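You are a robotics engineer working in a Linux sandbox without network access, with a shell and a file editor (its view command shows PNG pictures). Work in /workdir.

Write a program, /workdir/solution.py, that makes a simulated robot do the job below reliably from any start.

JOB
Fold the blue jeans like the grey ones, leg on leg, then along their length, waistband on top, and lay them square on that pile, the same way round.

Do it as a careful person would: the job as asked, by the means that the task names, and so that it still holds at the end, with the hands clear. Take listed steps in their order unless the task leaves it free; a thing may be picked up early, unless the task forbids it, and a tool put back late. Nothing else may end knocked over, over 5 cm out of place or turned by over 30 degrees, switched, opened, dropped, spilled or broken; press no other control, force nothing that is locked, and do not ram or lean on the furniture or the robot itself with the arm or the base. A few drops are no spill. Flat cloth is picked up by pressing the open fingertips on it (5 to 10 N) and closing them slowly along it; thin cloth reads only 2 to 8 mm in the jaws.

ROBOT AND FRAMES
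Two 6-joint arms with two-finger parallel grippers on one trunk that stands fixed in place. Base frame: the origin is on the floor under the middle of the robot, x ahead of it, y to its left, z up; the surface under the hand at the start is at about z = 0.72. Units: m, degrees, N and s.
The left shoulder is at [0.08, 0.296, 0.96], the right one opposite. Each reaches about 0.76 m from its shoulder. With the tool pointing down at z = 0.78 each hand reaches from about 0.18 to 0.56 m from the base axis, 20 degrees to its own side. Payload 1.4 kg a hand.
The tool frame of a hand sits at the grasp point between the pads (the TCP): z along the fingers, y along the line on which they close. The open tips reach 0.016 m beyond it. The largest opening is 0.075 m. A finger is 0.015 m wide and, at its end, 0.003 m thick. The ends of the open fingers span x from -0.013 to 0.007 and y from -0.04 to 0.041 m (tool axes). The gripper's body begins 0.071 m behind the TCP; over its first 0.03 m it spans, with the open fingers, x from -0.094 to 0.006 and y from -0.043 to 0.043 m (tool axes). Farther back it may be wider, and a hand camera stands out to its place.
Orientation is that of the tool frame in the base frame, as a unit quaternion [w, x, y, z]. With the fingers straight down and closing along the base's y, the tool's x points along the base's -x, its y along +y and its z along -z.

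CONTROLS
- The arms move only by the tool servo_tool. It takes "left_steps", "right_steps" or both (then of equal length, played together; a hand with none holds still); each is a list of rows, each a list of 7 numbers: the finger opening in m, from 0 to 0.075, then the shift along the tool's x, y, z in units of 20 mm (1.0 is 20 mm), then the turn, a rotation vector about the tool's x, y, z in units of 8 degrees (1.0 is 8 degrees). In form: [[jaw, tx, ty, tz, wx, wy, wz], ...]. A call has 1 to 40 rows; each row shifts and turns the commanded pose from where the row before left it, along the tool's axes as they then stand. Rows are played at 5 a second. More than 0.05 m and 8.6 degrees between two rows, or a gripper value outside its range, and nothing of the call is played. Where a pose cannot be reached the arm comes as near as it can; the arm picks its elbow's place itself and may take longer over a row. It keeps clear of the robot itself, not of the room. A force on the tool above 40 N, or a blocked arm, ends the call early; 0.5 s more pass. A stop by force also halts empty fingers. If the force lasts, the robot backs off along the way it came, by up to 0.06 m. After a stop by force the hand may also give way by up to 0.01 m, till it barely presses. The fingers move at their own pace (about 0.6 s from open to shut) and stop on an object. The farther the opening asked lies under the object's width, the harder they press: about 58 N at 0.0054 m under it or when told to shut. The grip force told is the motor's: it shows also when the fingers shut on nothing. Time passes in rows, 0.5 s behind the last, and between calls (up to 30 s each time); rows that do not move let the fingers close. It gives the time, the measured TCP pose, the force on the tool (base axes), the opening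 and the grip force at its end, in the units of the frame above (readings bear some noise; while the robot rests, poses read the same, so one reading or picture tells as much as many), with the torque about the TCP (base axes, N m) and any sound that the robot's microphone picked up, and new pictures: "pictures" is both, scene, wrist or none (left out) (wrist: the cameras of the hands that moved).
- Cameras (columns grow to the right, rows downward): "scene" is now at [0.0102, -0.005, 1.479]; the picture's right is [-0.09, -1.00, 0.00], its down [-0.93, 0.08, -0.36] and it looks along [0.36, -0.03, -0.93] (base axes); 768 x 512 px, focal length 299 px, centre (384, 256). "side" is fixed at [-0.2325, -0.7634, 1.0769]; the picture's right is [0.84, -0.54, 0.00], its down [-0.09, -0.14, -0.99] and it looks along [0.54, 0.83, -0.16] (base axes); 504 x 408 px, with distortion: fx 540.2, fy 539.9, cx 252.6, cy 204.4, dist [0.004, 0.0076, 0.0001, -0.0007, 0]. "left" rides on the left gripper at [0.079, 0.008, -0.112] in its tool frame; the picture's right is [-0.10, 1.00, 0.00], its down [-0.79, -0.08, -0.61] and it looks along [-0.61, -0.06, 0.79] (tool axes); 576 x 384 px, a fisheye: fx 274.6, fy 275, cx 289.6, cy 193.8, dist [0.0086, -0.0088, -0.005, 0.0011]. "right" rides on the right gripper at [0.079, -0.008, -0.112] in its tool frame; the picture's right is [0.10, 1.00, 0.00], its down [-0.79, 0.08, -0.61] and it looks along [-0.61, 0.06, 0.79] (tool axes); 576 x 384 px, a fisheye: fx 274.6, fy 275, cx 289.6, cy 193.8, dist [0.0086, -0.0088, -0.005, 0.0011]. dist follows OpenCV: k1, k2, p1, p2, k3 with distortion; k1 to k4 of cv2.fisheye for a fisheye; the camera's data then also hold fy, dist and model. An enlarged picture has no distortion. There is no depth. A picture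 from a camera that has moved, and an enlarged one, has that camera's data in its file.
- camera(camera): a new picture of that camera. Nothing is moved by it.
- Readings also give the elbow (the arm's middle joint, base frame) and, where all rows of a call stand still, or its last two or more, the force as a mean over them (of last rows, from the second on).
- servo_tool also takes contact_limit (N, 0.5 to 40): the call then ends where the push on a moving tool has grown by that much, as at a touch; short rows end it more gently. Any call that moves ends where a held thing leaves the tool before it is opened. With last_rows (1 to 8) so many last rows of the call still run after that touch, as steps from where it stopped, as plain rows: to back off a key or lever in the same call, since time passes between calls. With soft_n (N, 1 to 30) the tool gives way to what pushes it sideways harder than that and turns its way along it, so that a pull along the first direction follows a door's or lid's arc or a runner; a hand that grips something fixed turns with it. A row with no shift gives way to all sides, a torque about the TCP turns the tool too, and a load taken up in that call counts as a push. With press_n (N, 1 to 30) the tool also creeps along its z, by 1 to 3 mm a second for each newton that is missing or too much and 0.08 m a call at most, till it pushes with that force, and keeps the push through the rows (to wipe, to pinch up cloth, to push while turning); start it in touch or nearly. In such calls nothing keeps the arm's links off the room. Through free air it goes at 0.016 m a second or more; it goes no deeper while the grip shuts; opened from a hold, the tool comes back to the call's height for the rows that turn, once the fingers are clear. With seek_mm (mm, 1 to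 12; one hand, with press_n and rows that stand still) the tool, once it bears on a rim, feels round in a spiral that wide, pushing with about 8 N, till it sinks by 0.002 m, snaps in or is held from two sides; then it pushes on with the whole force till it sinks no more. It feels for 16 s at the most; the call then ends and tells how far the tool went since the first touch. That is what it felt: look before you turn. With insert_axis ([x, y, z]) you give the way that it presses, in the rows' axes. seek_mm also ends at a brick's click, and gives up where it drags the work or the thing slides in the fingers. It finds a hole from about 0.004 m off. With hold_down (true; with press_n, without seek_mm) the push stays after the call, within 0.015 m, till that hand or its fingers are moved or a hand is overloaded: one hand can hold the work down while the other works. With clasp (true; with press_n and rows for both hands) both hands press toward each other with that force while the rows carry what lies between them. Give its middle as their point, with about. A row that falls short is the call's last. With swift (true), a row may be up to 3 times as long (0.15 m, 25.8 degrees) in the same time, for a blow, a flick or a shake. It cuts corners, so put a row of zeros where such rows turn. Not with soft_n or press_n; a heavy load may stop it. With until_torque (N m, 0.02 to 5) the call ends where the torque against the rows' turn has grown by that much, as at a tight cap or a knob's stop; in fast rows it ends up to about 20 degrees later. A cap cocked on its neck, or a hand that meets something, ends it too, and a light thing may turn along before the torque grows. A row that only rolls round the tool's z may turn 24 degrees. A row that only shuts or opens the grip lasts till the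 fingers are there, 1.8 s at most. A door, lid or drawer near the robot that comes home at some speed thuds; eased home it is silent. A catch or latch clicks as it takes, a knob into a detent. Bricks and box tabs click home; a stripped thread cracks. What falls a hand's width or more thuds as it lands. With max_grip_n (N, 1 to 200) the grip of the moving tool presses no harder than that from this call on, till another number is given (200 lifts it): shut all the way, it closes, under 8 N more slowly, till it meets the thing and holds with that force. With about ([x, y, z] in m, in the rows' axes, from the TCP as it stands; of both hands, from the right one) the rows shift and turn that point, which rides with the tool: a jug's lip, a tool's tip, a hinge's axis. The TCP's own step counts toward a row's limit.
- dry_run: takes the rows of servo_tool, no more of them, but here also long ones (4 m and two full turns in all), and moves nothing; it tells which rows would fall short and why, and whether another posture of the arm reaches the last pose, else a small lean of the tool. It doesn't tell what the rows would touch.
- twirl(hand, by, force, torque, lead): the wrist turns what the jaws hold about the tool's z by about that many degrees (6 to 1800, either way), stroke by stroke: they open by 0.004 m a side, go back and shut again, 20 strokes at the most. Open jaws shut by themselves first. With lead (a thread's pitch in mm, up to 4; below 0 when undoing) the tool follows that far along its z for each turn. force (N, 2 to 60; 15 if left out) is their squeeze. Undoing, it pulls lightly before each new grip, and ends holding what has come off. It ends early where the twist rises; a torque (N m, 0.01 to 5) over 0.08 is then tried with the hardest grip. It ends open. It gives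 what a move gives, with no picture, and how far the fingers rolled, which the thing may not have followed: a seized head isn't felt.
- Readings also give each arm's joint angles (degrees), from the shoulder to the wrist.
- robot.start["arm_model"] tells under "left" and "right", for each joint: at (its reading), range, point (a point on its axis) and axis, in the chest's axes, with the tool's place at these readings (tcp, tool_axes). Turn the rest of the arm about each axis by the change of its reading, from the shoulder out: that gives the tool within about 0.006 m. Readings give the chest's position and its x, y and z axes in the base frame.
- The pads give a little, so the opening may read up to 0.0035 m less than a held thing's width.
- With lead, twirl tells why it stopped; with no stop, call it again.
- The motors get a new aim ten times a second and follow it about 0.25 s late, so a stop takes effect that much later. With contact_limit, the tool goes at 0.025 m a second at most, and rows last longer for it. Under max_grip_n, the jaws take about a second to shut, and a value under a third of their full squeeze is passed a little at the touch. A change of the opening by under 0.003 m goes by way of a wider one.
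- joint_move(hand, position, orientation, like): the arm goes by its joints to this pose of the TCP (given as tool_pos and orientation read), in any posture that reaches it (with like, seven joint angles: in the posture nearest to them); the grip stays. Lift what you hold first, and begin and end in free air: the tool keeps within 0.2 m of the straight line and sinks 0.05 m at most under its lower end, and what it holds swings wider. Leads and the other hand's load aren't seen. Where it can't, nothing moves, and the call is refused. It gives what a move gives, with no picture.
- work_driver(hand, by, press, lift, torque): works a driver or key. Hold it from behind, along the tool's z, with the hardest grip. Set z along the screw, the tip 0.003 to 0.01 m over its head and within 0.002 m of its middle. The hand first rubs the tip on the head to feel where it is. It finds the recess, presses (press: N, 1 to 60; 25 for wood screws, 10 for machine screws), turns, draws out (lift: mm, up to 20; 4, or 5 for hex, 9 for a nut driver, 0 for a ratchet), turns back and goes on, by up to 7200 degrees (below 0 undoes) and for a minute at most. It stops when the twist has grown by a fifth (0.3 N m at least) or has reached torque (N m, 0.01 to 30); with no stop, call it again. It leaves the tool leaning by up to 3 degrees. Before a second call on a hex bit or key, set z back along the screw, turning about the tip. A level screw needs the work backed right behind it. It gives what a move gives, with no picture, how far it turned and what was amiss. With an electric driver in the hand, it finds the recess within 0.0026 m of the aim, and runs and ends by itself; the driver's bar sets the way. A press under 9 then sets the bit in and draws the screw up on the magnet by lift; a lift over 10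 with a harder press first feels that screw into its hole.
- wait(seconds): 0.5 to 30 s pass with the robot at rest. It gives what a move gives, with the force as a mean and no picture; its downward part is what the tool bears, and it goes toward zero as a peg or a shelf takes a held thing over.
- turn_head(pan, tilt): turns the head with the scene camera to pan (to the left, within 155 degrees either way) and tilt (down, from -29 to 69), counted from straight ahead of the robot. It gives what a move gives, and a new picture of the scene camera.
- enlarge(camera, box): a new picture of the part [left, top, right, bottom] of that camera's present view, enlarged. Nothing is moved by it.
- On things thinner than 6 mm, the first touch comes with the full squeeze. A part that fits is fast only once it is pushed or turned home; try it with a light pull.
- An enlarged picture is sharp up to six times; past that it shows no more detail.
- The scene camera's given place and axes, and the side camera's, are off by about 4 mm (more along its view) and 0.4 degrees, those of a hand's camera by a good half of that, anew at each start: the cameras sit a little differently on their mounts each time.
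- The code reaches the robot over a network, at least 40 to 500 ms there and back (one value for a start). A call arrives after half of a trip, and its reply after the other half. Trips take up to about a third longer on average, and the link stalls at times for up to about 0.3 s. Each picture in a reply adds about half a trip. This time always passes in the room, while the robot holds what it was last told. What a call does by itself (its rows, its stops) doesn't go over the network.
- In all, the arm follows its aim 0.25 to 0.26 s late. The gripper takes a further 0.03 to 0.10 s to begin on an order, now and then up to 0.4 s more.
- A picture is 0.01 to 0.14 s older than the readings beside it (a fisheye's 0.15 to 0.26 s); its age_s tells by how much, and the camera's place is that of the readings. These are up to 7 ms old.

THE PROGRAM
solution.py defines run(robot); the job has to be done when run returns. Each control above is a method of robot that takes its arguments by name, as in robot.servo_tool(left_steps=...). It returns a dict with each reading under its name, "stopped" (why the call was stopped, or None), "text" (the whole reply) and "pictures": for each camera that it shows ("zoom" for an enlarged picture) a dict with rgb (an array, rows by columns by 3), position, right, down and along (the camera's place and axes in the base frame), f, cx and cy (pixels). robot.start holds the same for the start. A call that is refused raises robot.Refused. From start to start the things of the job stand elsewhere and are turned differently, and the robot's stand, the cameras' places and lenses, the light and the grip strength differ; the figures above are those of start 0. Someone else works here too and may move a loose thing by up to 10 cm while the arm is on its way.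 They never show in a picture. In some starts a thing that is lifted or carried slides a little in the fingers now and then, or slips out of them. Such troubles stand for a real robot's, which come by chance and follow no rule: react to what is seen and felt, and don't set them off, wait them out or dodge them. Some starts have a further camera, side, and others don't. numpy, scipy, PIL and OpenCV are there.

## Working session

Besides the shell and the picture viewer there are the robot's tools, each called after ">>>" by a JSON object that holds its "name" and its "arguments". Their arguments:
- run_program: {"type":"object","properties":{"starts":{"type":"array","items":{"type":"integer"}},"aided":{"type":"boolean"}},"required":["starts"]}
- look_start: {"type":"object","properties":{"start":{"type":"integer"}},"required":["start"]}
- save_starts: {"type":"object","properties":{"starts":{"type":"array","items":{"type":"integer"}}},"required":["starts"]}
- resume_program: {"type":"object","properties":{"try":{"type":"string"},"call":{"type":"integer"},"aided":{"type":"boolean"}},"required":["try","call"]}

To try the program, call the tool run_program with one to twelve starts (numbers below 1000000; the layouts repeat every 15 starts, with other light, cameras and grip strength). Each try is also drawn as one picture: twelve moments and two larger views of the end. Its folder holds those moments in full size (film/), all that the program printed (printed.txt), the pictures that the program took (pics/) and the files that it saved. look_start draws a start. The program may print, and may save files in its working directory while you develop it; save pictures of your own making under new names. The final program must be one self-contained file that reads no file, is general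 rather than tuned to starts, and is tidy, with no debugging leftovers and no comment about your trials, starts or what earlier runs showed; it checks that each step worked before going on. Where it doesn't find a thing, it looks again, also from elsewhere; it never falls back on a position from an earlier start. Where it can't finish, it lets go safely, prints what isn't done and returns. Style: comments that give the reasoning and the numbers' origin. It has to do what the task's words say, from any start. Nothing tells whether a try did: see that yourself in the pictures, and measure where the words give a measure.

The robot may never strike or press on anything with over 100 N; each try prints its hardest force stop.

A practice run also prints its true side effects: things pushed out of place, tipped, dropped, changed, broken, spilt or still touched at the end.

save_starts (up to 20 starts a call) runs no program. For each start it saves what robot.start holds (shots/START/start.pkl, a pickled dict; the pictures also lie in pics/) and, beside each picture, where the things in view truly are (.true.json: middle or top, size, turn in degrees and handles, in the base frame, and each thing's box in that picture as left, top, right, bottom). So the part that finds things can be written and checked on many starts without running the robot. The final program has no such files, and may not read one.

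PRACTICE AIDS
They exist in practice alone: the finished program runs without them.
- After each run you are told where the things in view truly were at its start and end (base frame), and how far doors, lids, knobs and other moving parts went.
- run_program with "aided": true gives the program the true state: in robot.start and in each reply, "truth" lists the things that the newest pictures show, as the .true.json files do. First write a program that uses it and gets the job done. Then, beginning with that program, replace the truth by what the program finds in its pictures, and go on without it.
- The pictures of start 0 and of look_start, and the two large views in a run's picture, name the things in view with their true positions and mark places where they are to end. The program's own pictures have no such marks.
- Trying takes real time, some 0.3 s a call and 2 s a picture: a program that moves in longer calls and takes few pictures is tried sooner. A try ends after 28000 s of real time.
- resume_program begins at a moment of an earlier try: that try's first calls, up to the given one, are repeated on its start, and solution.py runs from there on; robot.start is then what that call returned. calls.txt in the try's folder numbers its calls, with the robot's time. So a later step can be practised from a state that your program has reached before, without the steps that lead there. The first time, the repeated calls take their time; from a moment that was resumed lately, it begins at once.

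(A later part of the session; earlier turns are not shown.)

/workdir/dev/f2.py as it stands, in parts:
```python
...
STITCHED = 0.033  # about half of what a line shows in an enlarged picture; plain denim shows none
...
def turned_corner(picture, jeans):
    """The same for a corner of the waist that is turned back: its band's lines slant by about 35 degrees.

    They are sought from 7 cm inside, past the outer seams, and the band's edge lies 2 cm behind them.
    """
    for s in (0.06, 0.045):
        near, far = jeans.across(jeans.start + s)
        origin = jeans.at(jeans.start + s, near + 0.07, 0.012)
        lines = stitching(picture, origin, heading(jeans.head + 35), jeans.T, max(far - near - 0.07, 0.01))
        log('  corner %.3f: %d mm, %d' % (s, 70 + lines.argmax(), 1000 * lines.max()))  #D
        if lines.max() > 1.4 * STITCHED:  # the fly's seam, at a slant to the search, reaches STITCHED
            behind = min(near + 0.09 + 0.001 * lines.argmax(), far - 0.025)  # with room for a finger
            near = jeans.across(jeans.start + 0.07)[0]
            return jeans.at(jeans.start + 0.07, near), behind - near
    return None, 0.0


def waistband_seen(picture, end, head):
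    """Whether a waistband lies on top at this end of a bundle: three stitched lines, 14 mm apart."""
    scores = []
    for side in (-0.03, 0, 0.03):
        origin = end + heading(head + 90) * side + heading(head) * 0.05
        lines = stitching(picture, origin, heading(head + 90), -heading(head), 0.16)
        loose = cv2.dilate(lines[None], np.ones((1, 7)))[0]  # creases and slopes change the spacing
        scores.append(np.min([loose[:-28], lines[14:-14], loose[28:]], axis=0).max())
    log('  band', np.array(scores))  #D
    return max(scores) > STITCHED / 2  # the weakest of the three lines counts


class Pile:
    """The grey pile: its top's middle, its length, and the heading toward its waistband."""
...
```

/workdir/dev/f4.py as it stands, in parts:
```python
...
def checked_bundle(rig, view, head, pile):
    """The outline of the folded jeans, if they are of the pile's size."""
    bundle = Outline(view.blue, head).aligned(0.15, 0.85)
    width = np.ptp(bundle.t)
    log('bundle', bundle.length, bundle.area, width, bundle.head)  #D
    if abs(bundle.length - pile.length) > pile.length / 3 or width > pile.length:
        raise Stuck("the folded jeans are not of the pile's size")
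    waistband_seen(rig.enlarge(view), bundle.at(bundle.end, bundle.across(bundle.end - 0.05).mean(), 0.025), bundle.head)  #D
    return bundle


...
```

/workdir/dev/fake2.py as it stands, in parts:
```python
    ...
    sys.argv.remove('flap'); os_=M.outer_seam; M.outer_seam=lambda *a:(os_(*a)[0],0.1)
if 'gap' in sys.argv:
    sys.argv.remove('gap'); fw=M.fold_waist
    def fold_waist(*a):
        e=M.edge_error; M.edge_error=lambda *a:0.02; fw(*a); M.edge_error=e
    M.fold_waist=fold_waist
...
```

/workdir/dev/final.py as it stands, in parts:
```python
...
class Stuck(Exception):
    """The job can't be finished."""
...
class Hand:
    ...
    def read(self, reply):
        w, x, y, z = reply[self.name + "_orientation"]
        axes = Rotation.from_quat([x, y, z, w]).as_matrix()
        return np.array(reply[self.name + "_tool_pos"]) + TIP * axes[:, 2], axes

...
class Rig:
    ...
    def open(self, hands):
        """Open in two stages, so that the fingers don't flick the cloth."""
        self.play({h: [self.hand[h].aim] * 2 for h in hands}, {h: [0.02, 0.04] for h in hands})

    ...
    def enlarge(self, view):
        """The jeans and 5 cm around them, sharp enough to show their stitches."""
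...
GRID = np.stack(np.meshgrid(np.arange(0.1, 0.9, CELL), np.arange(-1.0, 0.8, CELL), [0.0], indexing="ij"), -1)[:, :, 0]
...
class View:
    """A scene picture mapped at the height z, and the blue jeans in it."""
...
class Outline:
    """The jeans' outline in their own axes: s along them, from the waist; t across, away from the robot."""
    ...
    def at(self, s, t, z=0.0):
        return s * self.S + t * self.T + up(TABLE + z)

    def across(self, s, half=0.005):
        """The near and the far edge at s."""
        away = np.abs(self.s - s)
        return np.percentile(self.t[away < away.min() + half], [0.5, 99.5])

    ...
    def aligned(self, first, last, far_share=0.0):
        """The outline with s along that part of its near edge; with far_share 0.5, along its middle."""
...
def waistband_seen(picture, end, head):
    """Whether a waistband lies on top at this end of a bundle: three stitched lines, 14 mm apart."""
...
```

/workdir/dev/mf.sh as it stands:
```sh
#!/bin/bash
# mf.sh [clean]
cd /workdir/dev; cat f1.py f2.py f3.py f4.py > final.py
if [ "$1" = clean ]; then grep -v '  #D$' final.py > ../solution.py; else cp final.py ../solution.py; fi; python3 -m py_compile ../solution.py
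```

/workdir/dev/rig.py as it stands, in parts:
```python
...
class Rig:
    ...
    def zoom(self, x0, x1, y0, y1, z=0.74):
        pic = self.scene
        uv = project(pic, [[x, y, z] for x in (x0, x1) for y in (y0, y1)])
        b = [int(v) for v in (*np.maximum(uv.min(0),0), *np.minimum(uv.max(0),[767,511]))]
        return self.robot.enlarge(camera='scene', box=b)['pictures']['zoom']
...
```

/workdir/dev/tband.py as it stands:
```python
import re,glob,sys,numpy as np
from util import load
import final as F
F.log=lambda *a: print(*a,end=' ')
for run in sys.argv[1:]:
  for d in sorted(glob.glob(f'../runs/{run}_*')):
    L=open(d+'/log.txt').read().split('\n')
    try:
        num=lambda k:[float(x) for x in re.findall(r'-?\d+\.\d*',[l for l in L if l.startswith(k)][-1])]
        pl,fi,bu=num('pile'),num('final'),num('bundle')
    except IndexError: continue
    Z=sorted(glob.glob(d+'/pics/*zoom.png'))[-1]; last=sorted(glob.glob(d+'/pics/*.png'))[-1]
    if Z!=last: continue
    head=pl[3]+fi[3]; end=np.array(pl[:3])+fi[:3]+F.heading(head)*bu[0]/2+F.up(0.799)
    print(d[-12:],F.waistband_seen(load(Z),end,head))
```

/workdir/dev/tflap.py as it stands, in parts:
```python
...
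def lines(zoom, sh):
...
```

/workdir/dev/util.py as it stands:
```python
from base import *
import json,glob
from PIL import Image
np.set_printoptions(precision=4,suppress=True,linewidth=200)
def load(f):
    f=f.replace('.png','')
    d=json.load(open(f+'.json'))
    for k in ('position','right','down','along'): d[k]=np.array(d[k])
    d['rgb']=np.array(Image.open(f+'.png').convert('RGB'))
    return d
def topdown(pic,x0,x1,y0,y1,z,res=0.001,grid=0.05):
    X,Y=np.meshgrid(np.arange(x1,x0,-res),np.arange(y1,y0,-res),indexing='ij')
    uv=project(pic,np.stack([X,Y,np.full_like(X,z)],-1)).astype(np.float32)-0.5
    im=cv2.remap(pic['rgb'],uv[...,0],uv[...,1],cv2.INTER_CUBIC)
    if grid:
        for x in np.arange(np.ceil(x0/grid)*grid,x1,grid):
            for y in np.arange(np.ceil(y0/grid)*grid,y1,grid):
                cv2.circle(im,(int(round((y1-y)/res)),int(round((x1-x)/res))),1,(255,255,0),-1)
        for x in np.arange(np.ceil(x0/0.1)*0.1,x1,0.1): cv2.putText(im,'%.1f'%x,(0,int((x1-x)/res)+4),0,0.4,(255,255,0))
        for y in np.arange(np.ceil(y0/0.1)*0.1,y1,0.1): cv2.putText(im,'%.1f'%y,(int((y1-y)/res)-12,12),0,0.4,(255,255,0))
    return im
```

View /workdir/pics/m.png

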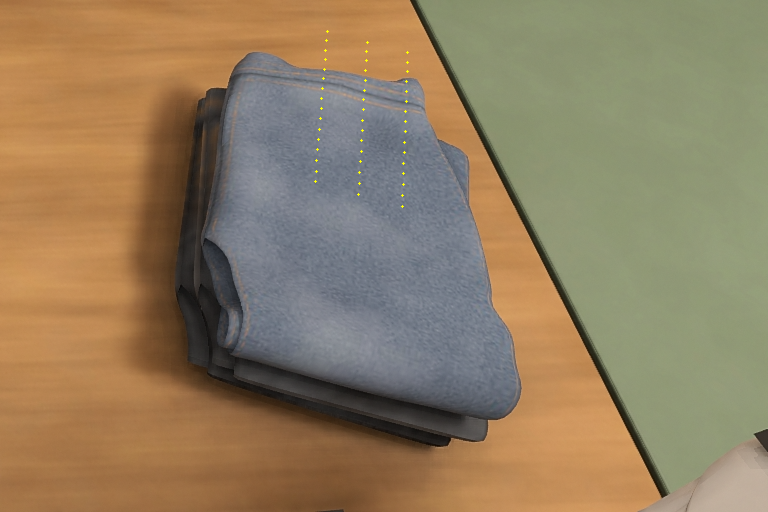

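```bash
cd /workdir/dev; python3 - <<'E'
s=open('f2.py').read()
def rep(a,b):
    global s
    assert s.count(a)==1,(a,s.count(a))
    s=s.replace(a,b)
rep('''    """Whether a waistband lies on top at this end of a bundle: three stitched lines, 14 mm apart."""''',
'''    """Whether a waistband lies on top at this end of a bundle.

    Its stitched lines are 14 mm apart. Two will do, for the third may droop out of sight over the end.
    """''')
rep("        scores.append(np.min([loose[:-28], lines[14:-14], loose[28:]], axis=0).max())","        scores.append(np.minimum(lines[14:], loose[:-14]).max())")
rep("    return max(scores) > STITCHED / 2  # the weakest of the three lines counts","    return max(scores) > STITCHED")
open('f2.py','w').write(s)
E
./mf.sh; python3 tband.py 042 043 037
```

```text
  band [0.1816 0.186  0.1802] 042_start255 True
  band [0.1701 0.2    0.1991] 042_start256 True
  band [0.1804 0.1705 0.1485] 042_start257 True
  band [0.0475 0.1705 0.1902] 042_start258 True
  band [0.182  0.1852 0.1452] 042_start259 True
  band [0.0021 0.0121 0.0118] 042_start260 False
  band [0.0033 0.1686 0.1544] 042_start261 True
  band [0.1429 0.1543 0.1563] 042_start262 True
  band [0.133 0.169 0.2  ] 042_start263 True
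  band [0.1676 0.1595 0.192 ] 042_start264 True
  band [0.1085 0.1411 0.1594] 042_start265 True
  band [0.1444 0.1571 0.1476] 042_start266 True
  band [0.1768 0.1916 0.1845] 043_start267 True
  band [0.166  0.1754 0.1744] 043_start268 True
  band [0.0546 0.1658 0.2   ] 043_start269 True
  band [0.1612 0.1539 0.181 ] 043_start270 True
  band [0.146  0.1781 0.1739] 043_start271 True
  band [0.1648 0.1971 0.1987] 043_start272 True
  band [0.1637 0.2    0.189 ] 043_start274 True
  band [0.1181 0.1345 0.061 ] 043_start275 True
  band [0.0847 0.1635 0.1883] 043_start276 True
  band [0.1491 0.1416 0.1709] 043_start278 True
  band [0.081  0.1691 0.1742] 037_start240 True
  band [0.1146 0.131  0.1423] 037_start241 True
  band [0.     0.1118 0.1477] 037_start242 True
  band [0.1149 0.149  0.1766] 037_start243 True
  band [0.0227 0.1479 0.186 ] 037_start244 True
  band [0.0005 0.0045 0.0058] 037_start245 False
  band [0.0568 0.1774 0.1578] 037_start246 True
  band [0.1317 0.1363 0.1141] 037_start247 True
  band [0.1509 0.1677 0.1732] 037_start248 True
  band [0.0025 0.1177 0.1474] 037_start251 True
  band [0.0682 0.1706 0.175 ] 037_start253 True
  band [0.0309 0.1859 0.1658] 037_start254 True
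```

```bash
cd /workdir/dev; cat strip.py; python3 strip.py 043; grep -E "seam|corner" ../runs/043_start272/log.txt
```

```text
# strip.py run [idx]: the zoom of each start after the leg fold
from util import *
import sys,re
ims=[]; res=0.0012
for d in sorted(glob.glob(f'/workdir/runs/{sys.argv[1]}_*'),key=lambda d:int(re.findall(r'start(\d+)',d)[0])):
    k=int(re.findall(r'start(\d+)',d)[0]); p=load(sorted(glob.glob(d+'/pics/*zoom.png'))[int(sys.argv[2]) if len(sys.argv)>2 else 0]); z=0.73
    b=blueness(p['rgb']); w=np.median(b[b<-0.45]); v,u=np.nonzero(cv2.erode((b>w+0.87).astype(np.uint8),np.ones((7,7))))
    r=p['along']+np.outer((u-p['cx'])/p['f'],p['right'])+np.outer((v-p['cy'])/p['f'],p['down'])
    q=p['position']+r*((z-p['position'][2])/r[:,2:]); c=np.percentile(q,[0.5,99.5],axis=0).mean(0)
    a=topdown(p,c[0]-0.14,c[0]+0.14,c[1]-0.39,c[1]+0.39,z,res,grid=0)[:230,:648]
    a=np.clip(a*(125/np.median(a[a>0])),0,255).astype(np.uint8)
    cv2.putText(a,'%d x%.2f'%(k,np.percentile(q[:,0],0.5)),(470,22),0,0.7,(255,255,255),2); ims.append(np.pad(a,((0,2),(0,2),(0,0))))
while len(ims)%2: ims.append(ims[0]*0)
Image.fromarray(np.vstack([np.hstack(ims[i:i+2]) for i in range(0,len(ims),2)])).save('/workdir/pics/m.png')
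  seam 0.16: 93 mm, 17
  seam 0.27: 57 mm, 93
  seam 0.53: 22 mm, 98
  corner 0.060: 91 mm, 38
  corner 0.045: 73 mm, 14
```

View /workdir/pics/m.png

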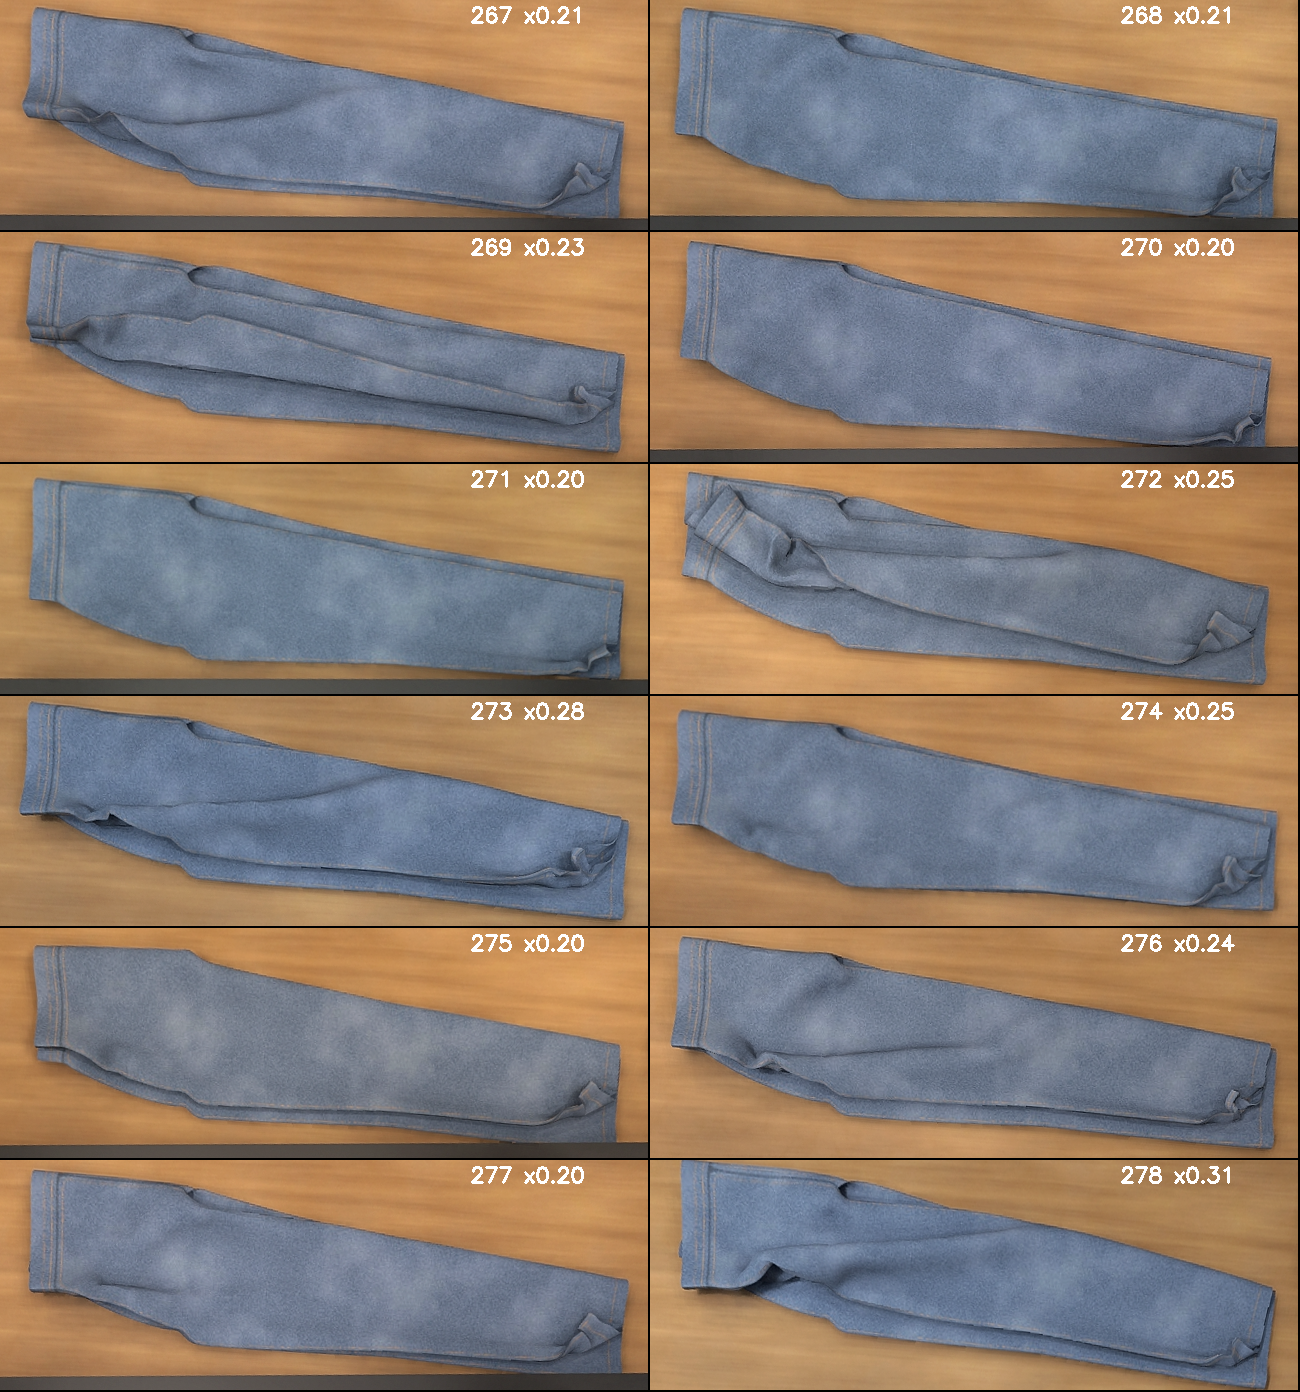

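```bash
cd /workdir/dev; cat tprobe.py; ls ../runs | sed 's/_start.*//' | uniq -c | tr '\n' ' '
```

```text
import re,glob,sys,json,numpy as np,cv2
from util import load
import final as F
for d in sorted(sum([glob.glob(f'../runs/{r}_*') for r in sys.argv[1:]],[])):
  for f in sorted(glob.glob(d+'/pics/*zoom.png')):
    p=load(f); v=F.View(p)
    if not v.blue.any(): continue
    j=F.legs_outline(v.blue,-94)
    if not(0.65<j.length and 0.08<j.area<0.13): continue
    out=[]; F.log=lambda *a:out.append(a[0].strip())
    e=F.turned_back_edges(p,j)
    print(d[8:],f[-12:-9],{h:(round(x[0]@j.S-j.start,2),round(x[1],3)) for h,x in e.items()},' | '.join(out))
      1 002       1 003       1 004       1 005       3 006       1 007       1 008       2 009       6 011       6 012      12 013       6 014       1 015      12 016      12 017      12 018       1 019      12 020       1 021      12 022      12 023      12 024      12 025      12 026      12 027      12 028      12 029      12 030      12 031      12 032       1 033      12 034      12 035      12 036      12 037       1 038       1 039       1 040       1 041      12 042      12 043 
```

```bash
cd /workdir/dev; python3 tprobe.py 030 031 032 034 035 036 037 042 043 > /tmp/tp.txt 2>/dev/null; wc -l /tmp/tp.txt; python3 - <<'E'
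import re
for l in open('/tmp/tp.txt'):
    c=[int(x) for x in re.findall(r'corner [\d.]+: \d+ mm, (\d+)',l)]
    if max(c)>12: print(l.strip())
E
```

```text
176 /tmp/tp.txt
030_start135 026 {'left': (np.float64(0.07), np.float64(0.146))} seam 0.16: 1 mm, 3 | seam 0.27: 10 mm, 32 | seam 0.53: 7 mm, 73 | corner 0.060: 144 mm, 79
030_start136 023 {'left': (np.float64(0.07), np.float64(0.129))} seam 0.16: 40 mm, 9 | seam 0.27: 7 mm, 32 | seam 0.53: 14 mm, 82 | corner 0.060: 145 mm, 103
030_start137 033 {'left': (np.float64(0.07), np.float64(0.129)), 'right': (np.float64(0.53), np.float64(0.076))} seam 0.16: 18 mm, 2 | seam 0.27: 81 mm, 85 | seam 0.53: 76 mm, 49 | corner 0.060: 128 mm, 80
030_start137 053 {'left': (np.float64(0.27), np.float64(0.092)), 'right': (np.float64(0.53), np.float64(0.078))} seam 0.16: 108 mm, 60 | seam 0.27: 92 mm, 59 | seam 0.53: 78 mm, 54 | corner 0.060: 104 mm, 10 | corner 0.045: 101 mm, 16
030_start138 025 {'left': (np.float64(0.07), np.float64(0.127))} seam 0.16: 8 mm, 8 | seam 0.27: 25 mm, 73 | seam 0.53: 41 mm, 61 | corner 0.060: 145 mm, 120
030_start139 025 {'left': (np.float64(0.07), np.float64(0.153))} seam 0.16: 32 mm, 7 | seam 0.27: 8 mm, 49 | seam 0.53: 12 mm, 57 | corner 0.060: 167 mm, 67
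030_start140 039 {'left': (np.float64(0.07), np.float64(0.148))} seam 0.16: 30 mm, 4 | seam 0.27: 31 mm, 35 | seam 0.53: 6 mm, 23 | corner 0.060: 146 mm, 112
030_start141 026 {'left': (np.float64(0.07), np.float64(0.155))} seam 0.16: 48 mm, 12 | seam 0.27: 30 mm, 75 | seam 0.53: 23 mm, 120 | corner 0.060: 148 mm, 80
030_start142 032 {'left': (np.float64(0.07), np.float64(0.104))} seam 0.16: 13 mm, 11 | seam 0.27: 80 mm, 102 | seam 0.53: 20 mm, 116 | corner 0.060: 101 mm, 84
030_start143 053 {'left': (np.float64(0.07), np.float64(0.144)), 'right': (np.float64(0.53), np.float64(0.093))} seam 0.16: 62 mm, 2 | seam 0.27: 70 mm, 4 | seam 0.53: 93 mm, 65 | corner 0.060: 143 mm, 72
030_start143 073 {'left': (np.float64(0.16), np.float64(0.08)), 'right': (np.float64(0.53), np.float64(0.093))} seam 0.16: 80 mm, 40 | seam 0.27: 41 mm, 10 | seam 0.53: 93 mm, 66 | corner 0.060: 106 mm, 16 | corner 0.045: 102 mm, 3
030_start144 024 {'left': (np.float64(0.07), np.float64(0.154))} seam 0.16: 74 mm, 2 | seam 0.27: 28 mm, 14 | seam 0.53: 31 mm, 78 | corner 0.060: 163 mm, 61
030_start145 042 {'left': (np.float64(0.07), np.float64(0.165)), 'right': (np.float64(0.53), np.float64(0.073))} seam 0.16: 13 mm, 0 | seam 0.27: 55 mm, 56 | seam 0.53: 73 mm, 62 | corner 0.060: 169 mm, 85
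030_start145 056 {'left': (np.float64(0.07), np.float64(0.102)), 'right': (np.float64(0.53), np.float64(0.074))} seam 0.16: 88 mm, 28 | seam 0.27: 51 mm, 47 | seam 0.53: 74 mm, 58 | corner 0.060: 107 mm, 61
030_start146 032 {'left': (np.float64(0.07), np.float64(0.111))} seam 0.16: 101 mm, 1 | seam 0.27: 12 mm, 17 | seam 0.53: 3 mm, 9 | corner 0.060: 100 mm, 69
030_start146 046 {'left': (np.float64(0.16), np.float64(0.062))} seam 0.16: 62 mm, 84 | seam 0.27: 48 mm, 82 | seam 0.53: 3 mm, 23 | corner 0.060: 93 mm, 8 | corner 0.045: 85 mm, 15
031_start150 034 {'left': (np.float64(0.07), np.float64(0.148))} seam 0.16: 101 mm, 2 | seam 0.27: 16 mm, 47 | seam 0.53: 26 mm, 74 | corner 0.060: 146 mm, 98
031_start153 034 {'left': (np.float64(0.07), np.float64(0.169))} seam 0.16: 113 mm, 3 | seam 0.27: 40 mm, 86 | seam 0.53: 41 mm, 120 | corner 0.060: 173 mm, 76
031_start156 022 {'left': (np.float64(0.07), np.float64(0.139))} seam 0.16: 37 mm, 4 | seam 0.27: 18 mm, 19 | seam 0.53: 21 mm, 112 | corner 0.060: 137 mm, 135
031_start157 077 {'left': (np.float64(0.07), np.float64(0.113))} seam 0.16: 97 mm, 3 | seam 0.27: 8 mm, 22 | seam 0.53: 40 mm, 112 | corner 0.060: 92 mm, 116
031_start157 120 {} seam 0.16: 107 mm, 0 | seam 0.27: 28 mm, 57 | seam 0.53: 3 mm, 10 | corner 0.060: 89 mm, 28 | corner 0.045: 89 mm, 30
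031_start158 072 {'left': (np.float64(0.07), np.float64(0.168))} seam 0.16: 115 mm, 2 | seam 0.27: 37 mm, 73 | seam 0.53: 32 mm, 111 | corner 0.060: 167 mm, 75
031_start158 117 {'left': (np.float64(0.07), np.float64(0.168))} seam 0.16: 109 mm, 1 | seam 0.27: 37 mm, 78 | seam 0.53: 32 mm, 111 | corner 0.060: 165 mm, 79
031_start159 037 {'left': (np.float64(0.07), np.float64(0.138))} seam 0.16: 31 mm, 6 | seam 0.27: 3 mm, 72 | seam 0.53: 26 mm, 86 | corner 0.060: 151 mm, 79
031_start173 052 {'left': (np.float64(0.07), np.float64(0.107))} seam 0.16: 27 mm, 12 | seam 0.27: 7 mm, 33 | seam 0.53: 26 mm, 52 | corner 0.060: 128 mm, 104
031_start173 096 {} seam 0.16: 6 mm, 2 | seam 0.27: 2 mm, 12 | seam 0.53: 18 mm, 117 | corner 0.060: 131 mm, 17 | corner 0.045: 116 mm, 9
031_start176 046 {'left': (np.float64(0.07), np.float64(0.162))} seam 0.16: 116 mm, 3 | seam 0.27: 22 mm, 73 | seam 0.53: 31 mm, 71 | corner 0.060: 162 mm, 83
032_start180 022 {'left': (np.float64(0.07), np.float64(0.145))} seam 0.16: 49 mm, 2 | seam 0.27: 26 mm, 40 | seam 0.53: 35 mm, 80 | corner 0.060: 142 mm, 102
032_start182 023 {'left': (np.float64(0.07), np.float64(0.118)), 'right': (np.float64(0.53), np.float64(0.079))} seam 0.16: 43 mm, 2 | seam 0.27: 85 mm, 68 | seam 0.53: 79 mm, 74 | corner 0.060: 129 mm, 93
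032_start183 036 {'left': (np.float64(0.07), np.float64(0.128))} seam 0.16: 70 mm, 39 | seam 0.27: 28 mm, 48 | seam 0.53: 39 mm, 46 | corner 0.060: 135 mm, 114
032_start184 023 {'left': (np.float64(0.07), np.float64(0.146))} seam 0.16: 66 mm, 1 | seam 0.27: 26 mm, 87 | seam 0.53: 17 mm, 118 | corner 0.060: 142 mm, 65
032_start185 027 {'left': (np.float64(0.07), np.float64(0.143))} seam 0.16: 32 mm, 6 | seam 0.27: 49 mm, 45 | seam 0.53: 24 mm, 90 | corner 0.060: 144 mm, 96
032_start186 032 {'left': (np.float64(0.07), np.float64(0.125))} seam 0.16: 32 mm, 8 | seam 0.27: 15 mm, 48 | seam 0.53: 29 mm, 76 | corner 0.060: 137 mm, 78
032_start187 038 {'left': (np.float64(0.07), np.float64(0.122)), 'right': (np.float64(0.53), np.float64(0.071))} seam 0.16: 23 mm, 2 | seam 0.27: 69 mm, 78 | seam 0.53: 71 mm, 51 | corner 0.060: 108 mm, 95
032_start188 036 {'left': (np.float64(0.07), np.float64(0.131))} seam 0.16: 85 mm, 5 | seam 0.27: 85 mm, 87 | seam 0.53: 25 mm, 80 | corner 0.060: 120 mm, 120
032_start189 029 {'left': (np.float64(0.07), np.float64(0.128))} seam 0.16: 97 mm, 3 | seam 0.27: 9 mm, 11 | seam 0.53: 20 mm, 129 | corner 0.060: 104 mm, 80
032_start190 022 {'left': (np.float64(0.07), np.float64(0.149))} seam 0.16: 109 mm, 2 | seam 0.27: 38 mm, 12 | seam 0.53: 14 mm, 131 | corner 0.060: 147 mm, 93
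032_start191 023 {'left': (np.float64(0.07), np.float64(0.115))} seam 0.16: 17 mm, 11 | seam 0.27: 41 mm, 82 | seam 0.53: 46 mm, 116 | corner 0.060: 130 mm, 102
032_start191 044 {'left': (np.float64(0.07), np.float64(0.126))} seam 0.16: 23 mm, 17 | seam 0.27: 42 mm, 76 | seam 0.53: 46 mm, 109 | corner 0.060: 137 mm, 65
032_start194 033 {'left': (np.float64(0.07), np.float64(0.115))} seam 0.16: 14 mm, 20 | seam 0.27: 64 mm, 83 | seam 0.53: 60 mm, 82 | corner 0.060: 127 mm, 61
032_start194 048 {} seam 0.16: 58 mm, 63 | seam 0.27: 65 mm, 87 | seam 0.53: 60 mm, 75 | corner 0.060: 121 mm, 2 | corner 0.045: 118 mm, 20
034_start195 023 {'left': (np.float64(0.07), np.float64(0.123)), 'right': (np.float64(0.53), np.float64(0.063))} seam 0.16: 102 mm, 57 | seam 0.27: 62 mm, 67 | seam 0.53: 63 mm, 103 | corner 0.060: 121 mm, 83
034_start196 032 {'left': (np.float64(0.07), np.float64(0.119))} seam 0.16: 47 mm, 4 | seam 0.27: 12 mm, 37 | seam 0.53: 21 mm, 74 | corner 0.060: 138 mm, 99
034_start196 050 {} seam 0.16: 25 mm, 4 | seam 0.27: 14 mm, 32 | seam 0.53: 21 mm, 121 | corner 0.060: 129 mm, 40 | corner 0.045: 115 mm, 40
034_start196 066 {'left': (np.float64(0.07), np.float64(0.133))} seam 0.16: 48 mm, 14 | seam 0.27: 6 mm, 43 | seam 0.53: 23 mm, 120 | corner 0.060: 140 mm, 50
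034_start197 035 {'left': (np.float64(0.07), np.float64(0.11))} seam 0.16: 23 mm, 5 | seam 0.27: 68 mm, 93 | seam 0.53: 27 mm, 69 | corner 0.060: 124 mm, 104
034_start198 023 {'left': (np.float64(0.07), np.float64(0.127))} seam 0.16: 33 mm, 10 | seam 0.27: 26 mm, 67 | seam 0.53: 20 mm, 79 | corner 0.060: 141 mm, 80
034_start200 030 {'left': (np.float64(0.07), np.float64(0.127))} seam 0.16: 17 mm, 15 | seam 0.27: 136 mm, 3 | seam 0.53: 7 mm, 14 | corner 0.060: 141 mm, 121
034_start201 026 {'left': (np.float64(0.07), np.float64(0.132))} seam 0.16: 22 mm, 11 | seam 0.27: 52 mm, 70 | seam 0.53: 11 mm, 42 | corner 0.060: 130 mm, 52
034_start202 039 {'left': (np.float64(0.07), np.float64(0.102))} seam 0.16: 10 mm, 8 | seam 0.27: 54 mm, 79 | seam 0.53: 44 mm, 62 | corner 0.060: 98 mm, 83
034_start203 032 {'left': (np.float64(0.07), np.float64(0.121))} seam 0.16: 30 mm, 6 | seam 0.27: 6 mm, 10 | seam 0.53: 5 mm, 31 | corner 0.060: 120 mm, 73
034_start203 047 {'left': (np.float64(0.07), np.float64(0.11))} seam 0.16: 80 mm, 69 | seam 0.27: 72 mm, 96 | seam 0.53: 7 mm, 45 | corner 0.060: 124 mm, 54
034_start204 042 {'left': (np.float64(0.07), np.float64(0.096))} seam 0.16: 41 mm, 6 | seam 0.27: 43 mm, 0 | seam 0.53: 20 mm, 72 | corner 0.060: 92 mm, 90
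034_start204 057 {'left': (np.float64(0.27), np.float64(0.093)), 'right': (np.float64(0.53), np.float64(0.064))} seam 0.16: 100 mm, 49 | seam 0.27: 93 mm, 79 | seam 0.53: 64 mm, 83 | corner 0.060: 98 mm, 7 | corner 0.045: 98 mm, 26
034_start205 036 {'left': (np.float64(0.07), np.float64(0.152))} seam 0.16: 33 mm, 6 | seam 0.27: 12 mm, 95 | seam 0.53: 3 mm, 12 | corner 0.060: 148 mm, 115
034_start206 036 {'left': (np.float64(0.07), np.float64(0.127))} seam 0.16: 123 mm, 3 | seam 0.27: 6 mm, 29 | seam 0.53: 5 mm, 31 | corner 0.060: 138 mm, 57
034_start209 030 {'left': (np.float64(0.07), np.float64(0.135))} seam 0.16: 22 mm, 2 | seam 0.27: 33 mm, 8 | seam 0.53: 17 mm, 84 | corner 0.060: 148 mm, 61
035_start210 025 {'left': (np.float64(0.07), np.float64(0.154))} seam 0.16: 72 mm, 2 | seam 0.27: 32 mm, 37 | seam 0.53: 26 mm, 81 | corner 0.060: 150 mm, 104
035_start211 032 {'left': (np.float64(0.07), np.float64(0.147))} seam 0.16: 41 mm, 0 | seam 0.27: 36 mm, 56 | seam 0.53: 44 mm, 61 | corner 0.060: 141 mm, 87
035_start212 034 {'left': (np.float64(0.07), np.float64(0.14))} seam 0.16: 37 mm, 14 | seam 0.27: 100 mm, 106 | seam 0.53: 83 mm, 18 | corner 0.060: 152 mm, 71
035_start212 082 {'left': (np.float64(0.07), np.float64(0.13))} seam 0.16: 42 mm, 13 | seam 0.27: 102 mm, 94 | seam 0.53: 83 mm, 21 | corner 0.060: 126 mm, 151
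035_start213 024 {'left': (np.float64(0.07), np.float64(0.152))} seam 0.16: 124 mm, 2 | seam 0.27: 37 mm, 12 | seam 0.53: 25 mm, 117 | corner 0.060: 153 mm, 81
035_start215 024 {'left': (np.float64(0.07), np.float64(0.155))} seam 0.16: 36 mm, 4 | seam 0.27: 11 mm, 45 | seam 0.53: 5 mm, 69 | corner 0.060: 171 mm, 90
035_start216 033 {'left': (np.float64(0.07), np.float64(0.131))} seam 0.16: 33 mm, 5 | seam 0.27: 86 mm, 96 | seam 0.53: 59 mm, 112 | corner 0.060: 143 mm, 93
035_start216 048 {'left': (np.float64(0.27), np.float64(0.089)), 'right': (np.float64(0.53), np.float64(0.062))} seam 0.16: 97 mm, 68 | seam 0.27: 89 mm, 105 | seam 0.53: 62 mm, 98 | corner 0.060: 70 mm, 40 | corner 0.045: 70 mm, 0
035_start217 034 {'left': (np.float64(0.07), np.float64(0.145)), 'right': (np.float64(0.53), np.float64(0.077))} seam 0.16: 44 mm, 9 | seam 0.27: 88 mm, 63 | seam 0.53: 77 mm, 83 | corner 0.060: 157 mm, 58
035_start218 038 {'left': (np.float64(0.07), np.float64(0.175)), 'right': (np.float64(0.53), np.float64(0.089))} seam 0.16: 73 mm, 7 | seam 0.27: 113 mm, 66 | seam 0.53: 89 mm, 77 | corner 0.060: 183 mm, 48
035_start218 053 {'left': (np.float64(0.07), np.float64(0.109)), 'right': (np.float64(0.53), np.float64(0.092))} seam 0.16: 115 mm, 46 | seam 0.27: 123 mm, 66 | seam 0.53: 92 mm, 94 | corner 0.060: 87 mm, 44 | corner 0.045: 76 mm, 55
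035_start219 037 {'left': (np.float64(0.07), np.float64(0.136)), 'right': (np.float64(0.53), np.float64(0.087))} seam 0.16: 35 mm, 4 | seam 0.27: 93 mm, 96 | seam 0.53: 87 mm, 86 | corner 0.060: 139 mm, 49
035_start220 031 {'left': (np.float64(0.07), np.float64(0.156))} seam 0.16: 76 mm, 1 | seam 0.27: 51 mm, 16 | seam 0.53: 10 mm, 51 | corner 0.060: 155 mm, 74
035_start221 033 {'left': (np.float64(0.07), np.float64(0.139))} seam 0.16: 31 mm, 4 | seam 0.27: 70 mm, 63 | seam 0.53: 59 mm, 89 | corner 0.060: 150 mm, 58
035_start224 027 {'left': (np.float64(0.07), np.float64(0.14)), 'right': (np.float64(0.53), np.float64(0.072))} seam 0.16: 29 mm, 4 | seam 0.27: 78 mm, 82 | seam 0.53: 72 mm, 81 | corner 0.060: 134 mm, 73
036_start235 025 {'left': (np.float64(0.27), np.float64(0.113))} seam 0.16: 116 mm, 74 | seam 0.27: 113 mm, 96 | seam 0.53: 41 mm, 56 | corner 0.060: 94 mm, 3 | corner 0.045: 80 mm, 40
037_start244 045 {'left': (np.float64(0.07), np.float64(0.129))} seam 0.16: 61 mm, 53 | seam 0.27: 47 mm, 73 | seam 0.53: 29 mm, 71 | corner 0.060: 128 mm, 68
037_start244 053 {'left': (np.float64(0.07), np.float64(0.13))} seam 0.16: 49 mm, 58 | seam 0.27: 38 mm, 106 | seam 0.53: 28 mm, 60 | corner 0.060: 131 mm, 20 | corner 0.045: 110 mm, 50
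037_start251 038 {'left': (np.float64(0.07), np.float64(0.097))} seam 0.16: 96 mm, 63 | seam 0.27: 114 mm, 84 | seam 0.53: 48 mm, 110 | corner 0.060: 72 mm, 65
037_start251 046 {'left': (np.float64(0.07), np.float64(0.116))} seam 0.16: 78 mm, 82 | seam 0.27: 134 mm, 72 | seam 0.53: 3 mm, 24 | corner 0.060: 97 mm, 141
043_start272 041 {} seam 0.16: 93 mm, 19 | seam 0.27: 56 mm, 95 | seam 0.53: 22 mm, 102 | corner 0.060: 91 mm, 34 | corner 0.045: 73 mm, 16
```

```bash
cd /workdir/dev; cat > tband2.py <<'E'
import re,glob,sys,numpy as np
from util import load
import final as F
out=[]; F.log=lambda *a: out.append(a[1])
for run in sys.argv[1:]:
  for d in sorted(glob.glob(f'../runs/{run}_*')):
    for f in sorted(glob.glob(d+'/pics/*zoom.png')):
        S=[s for s in sorted(glob.glob(d+'/pics/*scene.png')) if s<f][-1]
        v=F.View(load(S))
        if not v.blue.any(): continue
        b=F.Outline(v.blue,-94)
        if b.length>0.36 or F.GRID[v.blue][:,1].mean()<-0.3: continue
        b=b.aligned(0.15,0.85)
        ok=F.waistband_seen(load(f),b.at(b.end,b.across(b.end-0.05).mean(),0.025),b.head)
        print(d[8:].replace('start',''),int(1000*max(out[-1])),end='; ')
E
python3 tband2.py 034 035 036 037 042 043 2>/dev/null
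```

```text
037_240 174; 037_241 175; 037_242 185; 037_243 197; 037_244 172; 037_245 139; 037_246 193; 037_247 149; 037_248 159; 037_251 173; 037_253 166; 037_254 135; 042_255 169; 042_256 192; 042_257 200; 042_258 199; 042_259 187; 042_260 198; 042_261 159; 042_262 162; 042_263 151; 042_264 155; 042_265 200; 042_266 180; 043_267 190; 043_268 176; 043_269 178; 043_270 199; 043_271 178; 043_272 200; 043_273 163; 043_274 107; 043_275 200; 043_275 200; 043_276 200; 043_277 198; 043_277 200; 043_278 134; 
```

```bash
cd /workdir/dev; python3 - <<'E'
s=open('f4.py').read()
def rep(a,b):
    global s
    assert s.count(a)==1,(a,s.count(a))
    s=s.replace(a,b)
rep('''    """The outline of the folded jeans, if they are of the pile's size."""''','''    """The outline of the folded jeans, if they are of the pile's size and have the waistband on top."""''')
rep('''    waistband_seen(rig.enlarge(view), bundle.at(bundle.end, bundle.across(bundle.end - 0.05).mean(), 0.025), bundle.head)  #D
''','''    end = bundle.at(bundle.end, bundle.across(bundle.end - 0.05).mean(), Pile.HEIGHT / 2)
    if not waistband_seen(rig.enlarge(view), end, bundle.head):
        raise Stuck("the waistband is not to be seen on top of the folded jeans")
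''')
open('f4.py','w').write(s)
s=open('f2.py').read()
rep("        if lines.max() > 1.4 * STITCHED:  # the fly's seam, at a slant to the search, reaches STITCHED\n","        if lines.max() > STITCHED:\n")
open('f2.py','w').write(s)
s=open('fake2.py').read()
s=s.replace("if 'gap' in sys.argv:","M.waistband_seen=(lambda w:lambda *a:w(*a) or True)(M.waistband_seen)\nif 'gap' in sys.argv:").replace("lambda *a:0.02;","lambda *a:0.035;")
open('fake2.py','w').write(s)
E
./mf.sh; python3 fake2.py 0 4 8; python3 fake2.py gap 5;  grep -nE "gap|TEXT" log.txt
```

```text
Not done: laying them square on the pile. Reason: the folded jeans are not of the pile's size.
start 0 time 153 calls 68
Not done: laying them square on the pile. Reason: they lie 68 mm and 12 degrees off the pile.
start 4 time 179 calls 74
Not done: laying them square on the pile. Reason: they lie 81 mm and 18 degrees off the pile.
start 8 time 172 calls 78
Not done: laying them square on the pile. Reason: the grey pile can't be found.
start 5 time 177 calls 83
26:  gap 0.0350 w 0.011 short of goal -0.006 [ 0.3556 -0.067   0.745 ] [ 0.3583 -0.0731  0.7371]
27:  gap 0.0350 w 0.011 short of goal -0.006 [ 0.3556 -0.092   0.745 ] [ 0.3585 -0.0978  0.7373]
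28:  gap 0.0350 w 0.011 short of goal 0.001 [ 0.3555 -0.117   0.745 ] [ 0.3478 -0.1164  0.7301]
```

>>> {"name": "run_program", "arguments": {"starts": [279,280,281,282,283,284,285,286,287,288,290,292], "aided": false}}

```text
start 279: the program ran to its end; ended at 148 s after 63 calls; force stops 0; side effects: none; picture: runs/044_start279/film.png
truly, at the start (base frame, m): blue jeans middle [0.452, -0.012, 0.724]
truly, at the end (base frame, m): blue jeans middle [0.384, -0.546, 0.793]; folded grey jeans middle [0.381, -0.554, 0.76], turned -91.0 degrees; folded grey jeans middle [0.389, -0.553, 0.733], turned -94.0 degrees
Done: the jeans lie on the pile, 8 mm and 4 degrees off it.

start 280: the program ran to its end; ended at 171 s after 77 calls; force stops 0; side effects: none; picture: runs/044_start280/film.png
truly, at the start (base frame, m): blue jeans middle [0.417, 0.023, 0.724]
truly, at the end (base frame, m): blue jeans middle [0.4, -0.497, 0.789]; folded grey jeans middle [0.405, -0.506, 0.76], turned -108.0 degrees; folded grey jeans middle [0.413, -0.507, 0.733], turned -111.0 degrees; gold baseball topper middle [0.191, -0.952, 0.763], turned 45.0 degrees
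Done: the jeans lie on the pile, 4 mm and 2 degrees off it.

start 281: the program ran to its end; ended at 166 s after 73 calls; force stops 0; side effects: none; picture: runs/044_start281/film.png
truly, at the start (base frame, m): blue jeans middle [0.487, 0.023, 0.724]
truly, at the end (base frame, m): blue jeans middle [0.467, -0.473, 0.788]; folded grey jeans middle [0.466, -0.465, 0.76], turned -111.0 degrees
Done: the jeans lie on the pile, 1 mm and 5 degrees off it.

start 282: the program ran to its end; ended at 118 s after 54 calls; force stops 0; side effects: none; picture: runs/044_start282/film.png
truly, at the start (base frame, m): blue jeans middle [0.417, 0.023, 0.724]; folded grey jeans middle [0.393, -0.493, 0.76], turned -94.0 degrees
truly, at the end (base frame, m): blue jeans middle [0.304, 0.029, 0.735]; folded grey jeans middle [0.393, -0.493, 0.76], turned -94.0 degrees; folded grey jeans middle [0.401, -0.493, 0.733], turned -97.0 degrees; gold baseball topper middle [0.191, -0.952, 0.763], turned 45.0 degrees
Not done: folding along their length, laying them square on the pile. Reason: the waistband is not to be seen on top of the folded jeans.

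start 283: the program ran to its end; ended at 222 s after 86 calls; force stops 0; side effects: none; picture: runs/044_start283/film.png
truly, at the start (base frame, m): blue jeans middle [0.417, 0.023, 0.724]; folded grey jeans middle [0.382, -0.49, 0.76], turned -81.0 degrees; folded grey jeans middle [0.39, -0.488, 0.733], turned -83.0 degrees
truly, at the end (base frame, m): blue jeans middle [0.389, -0.472, 0.792]; folded grey jeans middle [0.382, -0.49, 0.76], turned -81.0 degrees; folded grey jeans middle [0.39, -0.488, 0.733], turned -83.0 degrees
Done: the jeans lie on the pile, 4 mm and 1 degrees off it.

start 284: the program ran to its end; ended at 185 s after 65 calls; force stops 0; side effects: none; picture: runs/044_start284/film.png
truly, at the start (base frame, m): blue jeans middle [0.452, -0.083, 0.724]
truly, at the end (base frame, m): blue jeans middle [0.397, -0.628, 0.788]; folded grey jeans middle [0.394, -0.619, 0.76], turned -93.0 degrees; folded grey jeans middle [0.402, -0.618, 0.733], turned -95.0 degrees
Done: the jeans lie on the pile, 5 mm and 2 degrees off it.

start 285: the program ran to its end; ended at 184 s after 79 calls; force stops 0; side effects: none; picture: runs/044_start285/film.png
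truly, at the start (base frame, m): blue jeans middle [0.417, 0.023, 0.724]
truly, at the end (base frame, m): blue jeans middle [0.364, -0.518, 0.79]; folded grey jeans middle [0.358, -0.507, 0.76], turned -88.0 degrees; folded grey jeans middle [0.366, -0.505, 0.733], turned -91.0 degrees; gold baseball topper middle [0.191, -0.952, 0.763], turned 45.0 degrees
Done: the jeans lie on the pile, 13 mm and 1 degrees off it.

start 286: the program ran to its end; ended at 237 s after 85 calls; force stops 0; side effects: none; picture: runs/044_start286/film.png
truly, at the start (base frame, m): blue jeans middle [0.417, 0.023, 0.724]
truly, at the end (base frame, m): blue jeans middle [0.324, -0.513, 0.788]; folded grey jeans middle [0.35, -0.503, 0.76], turned -76.0 degrees; folded grey jeans middle [0.357, -0.5, 0.733], turned -79.0 degrees; gold baseball topper middle [0.191, -0.952, 0.763], turned 45.0 degrees
Done: the jeans lie on the pile, 12 mm and 3 degrees off it.

start 287: the program ran to its end; ended at 165 s after 63 calls; force stops 0; side effects: none; picture: runs/044_start287/film.png
truly, at the start (base frame, m): blue jeans middle [0.452, -0.154, 0.724]
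truly, at the end (base frame, m): blue jeans middle [0.418, -0.677, 0.79]; folded grey jeans middle [0.398, -0.686, 0.76], turned -96.0 degrees; folded grey jeans middle [0.406, -0.686, 0.733], turned -98.0 degrees
Done: the jeans lie on the pile, 11 mm and 4 degrees off it.

start 288: the program ran to its end; ended at 152 s after 62 calls; force stops 0; side effects: none; picture: runs/044_start288/film.png
truly, at the start (base frame, m): blue jeans middle [0.487, 0.023, 0.724]
truly, at the end (base frame, m): blue jeans middle [0.399, -0.512, 0.79]; folded grey jeans middle [0.408, -0.523, 0.76], turned -92.0 degrees; folded grey jeans middle [0.416, -0.522, 0.733], turned -95.0 degrees
Done: the jeans lie on the pile, 12 mm and 2 degrees off it.

start 290: the program ran to its end; ended at 166 s after 68 calls; force stops 0; side effects: none; picture: runs/044_start290/film.png
truly, at the start (base frame, m): blue jeans middle [0.417, -0.047, 0.724]; folded grey jeans middle [0.376, -0.574, 0.76], turned -112.0 degrees; folded grey jeans middle [0.383, -0.576, 0.733], turned -115.0 degrees
truly, at the end (base frame, m): blue jeans middle [0.372, -0.558, 0.788]; folded grey jeans middle [0.376, -0.574, 0.76], turned -112.0 degrees; folded grey jeans middle [0.384, -0.576, 0.733], turned -115.0 degrees
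Done: the jeans lie on the pile, 15 mm and 0 degrees off it.

start 292: the program ran to its end; ended at 174 s after 72 calls; force stops 0; side effects: none; picture: runs/044_start292/film.png
truly, at the start (base frame, m): blue jeans middle [0.417, -0.048, 0.724]
truly, at the end (base frame, m): blue jeans middle [0.374, -0.579, 0.788]; folded grey jeans middle [0.364, -0.58, 0.76], turned -100.0 degrees; folded grey jeans middle [0.372, -0.581, 0.733], turned -103.0 degrees
Done: the jeans lie on the pile, 6 mm and 0 degrees off it.
```

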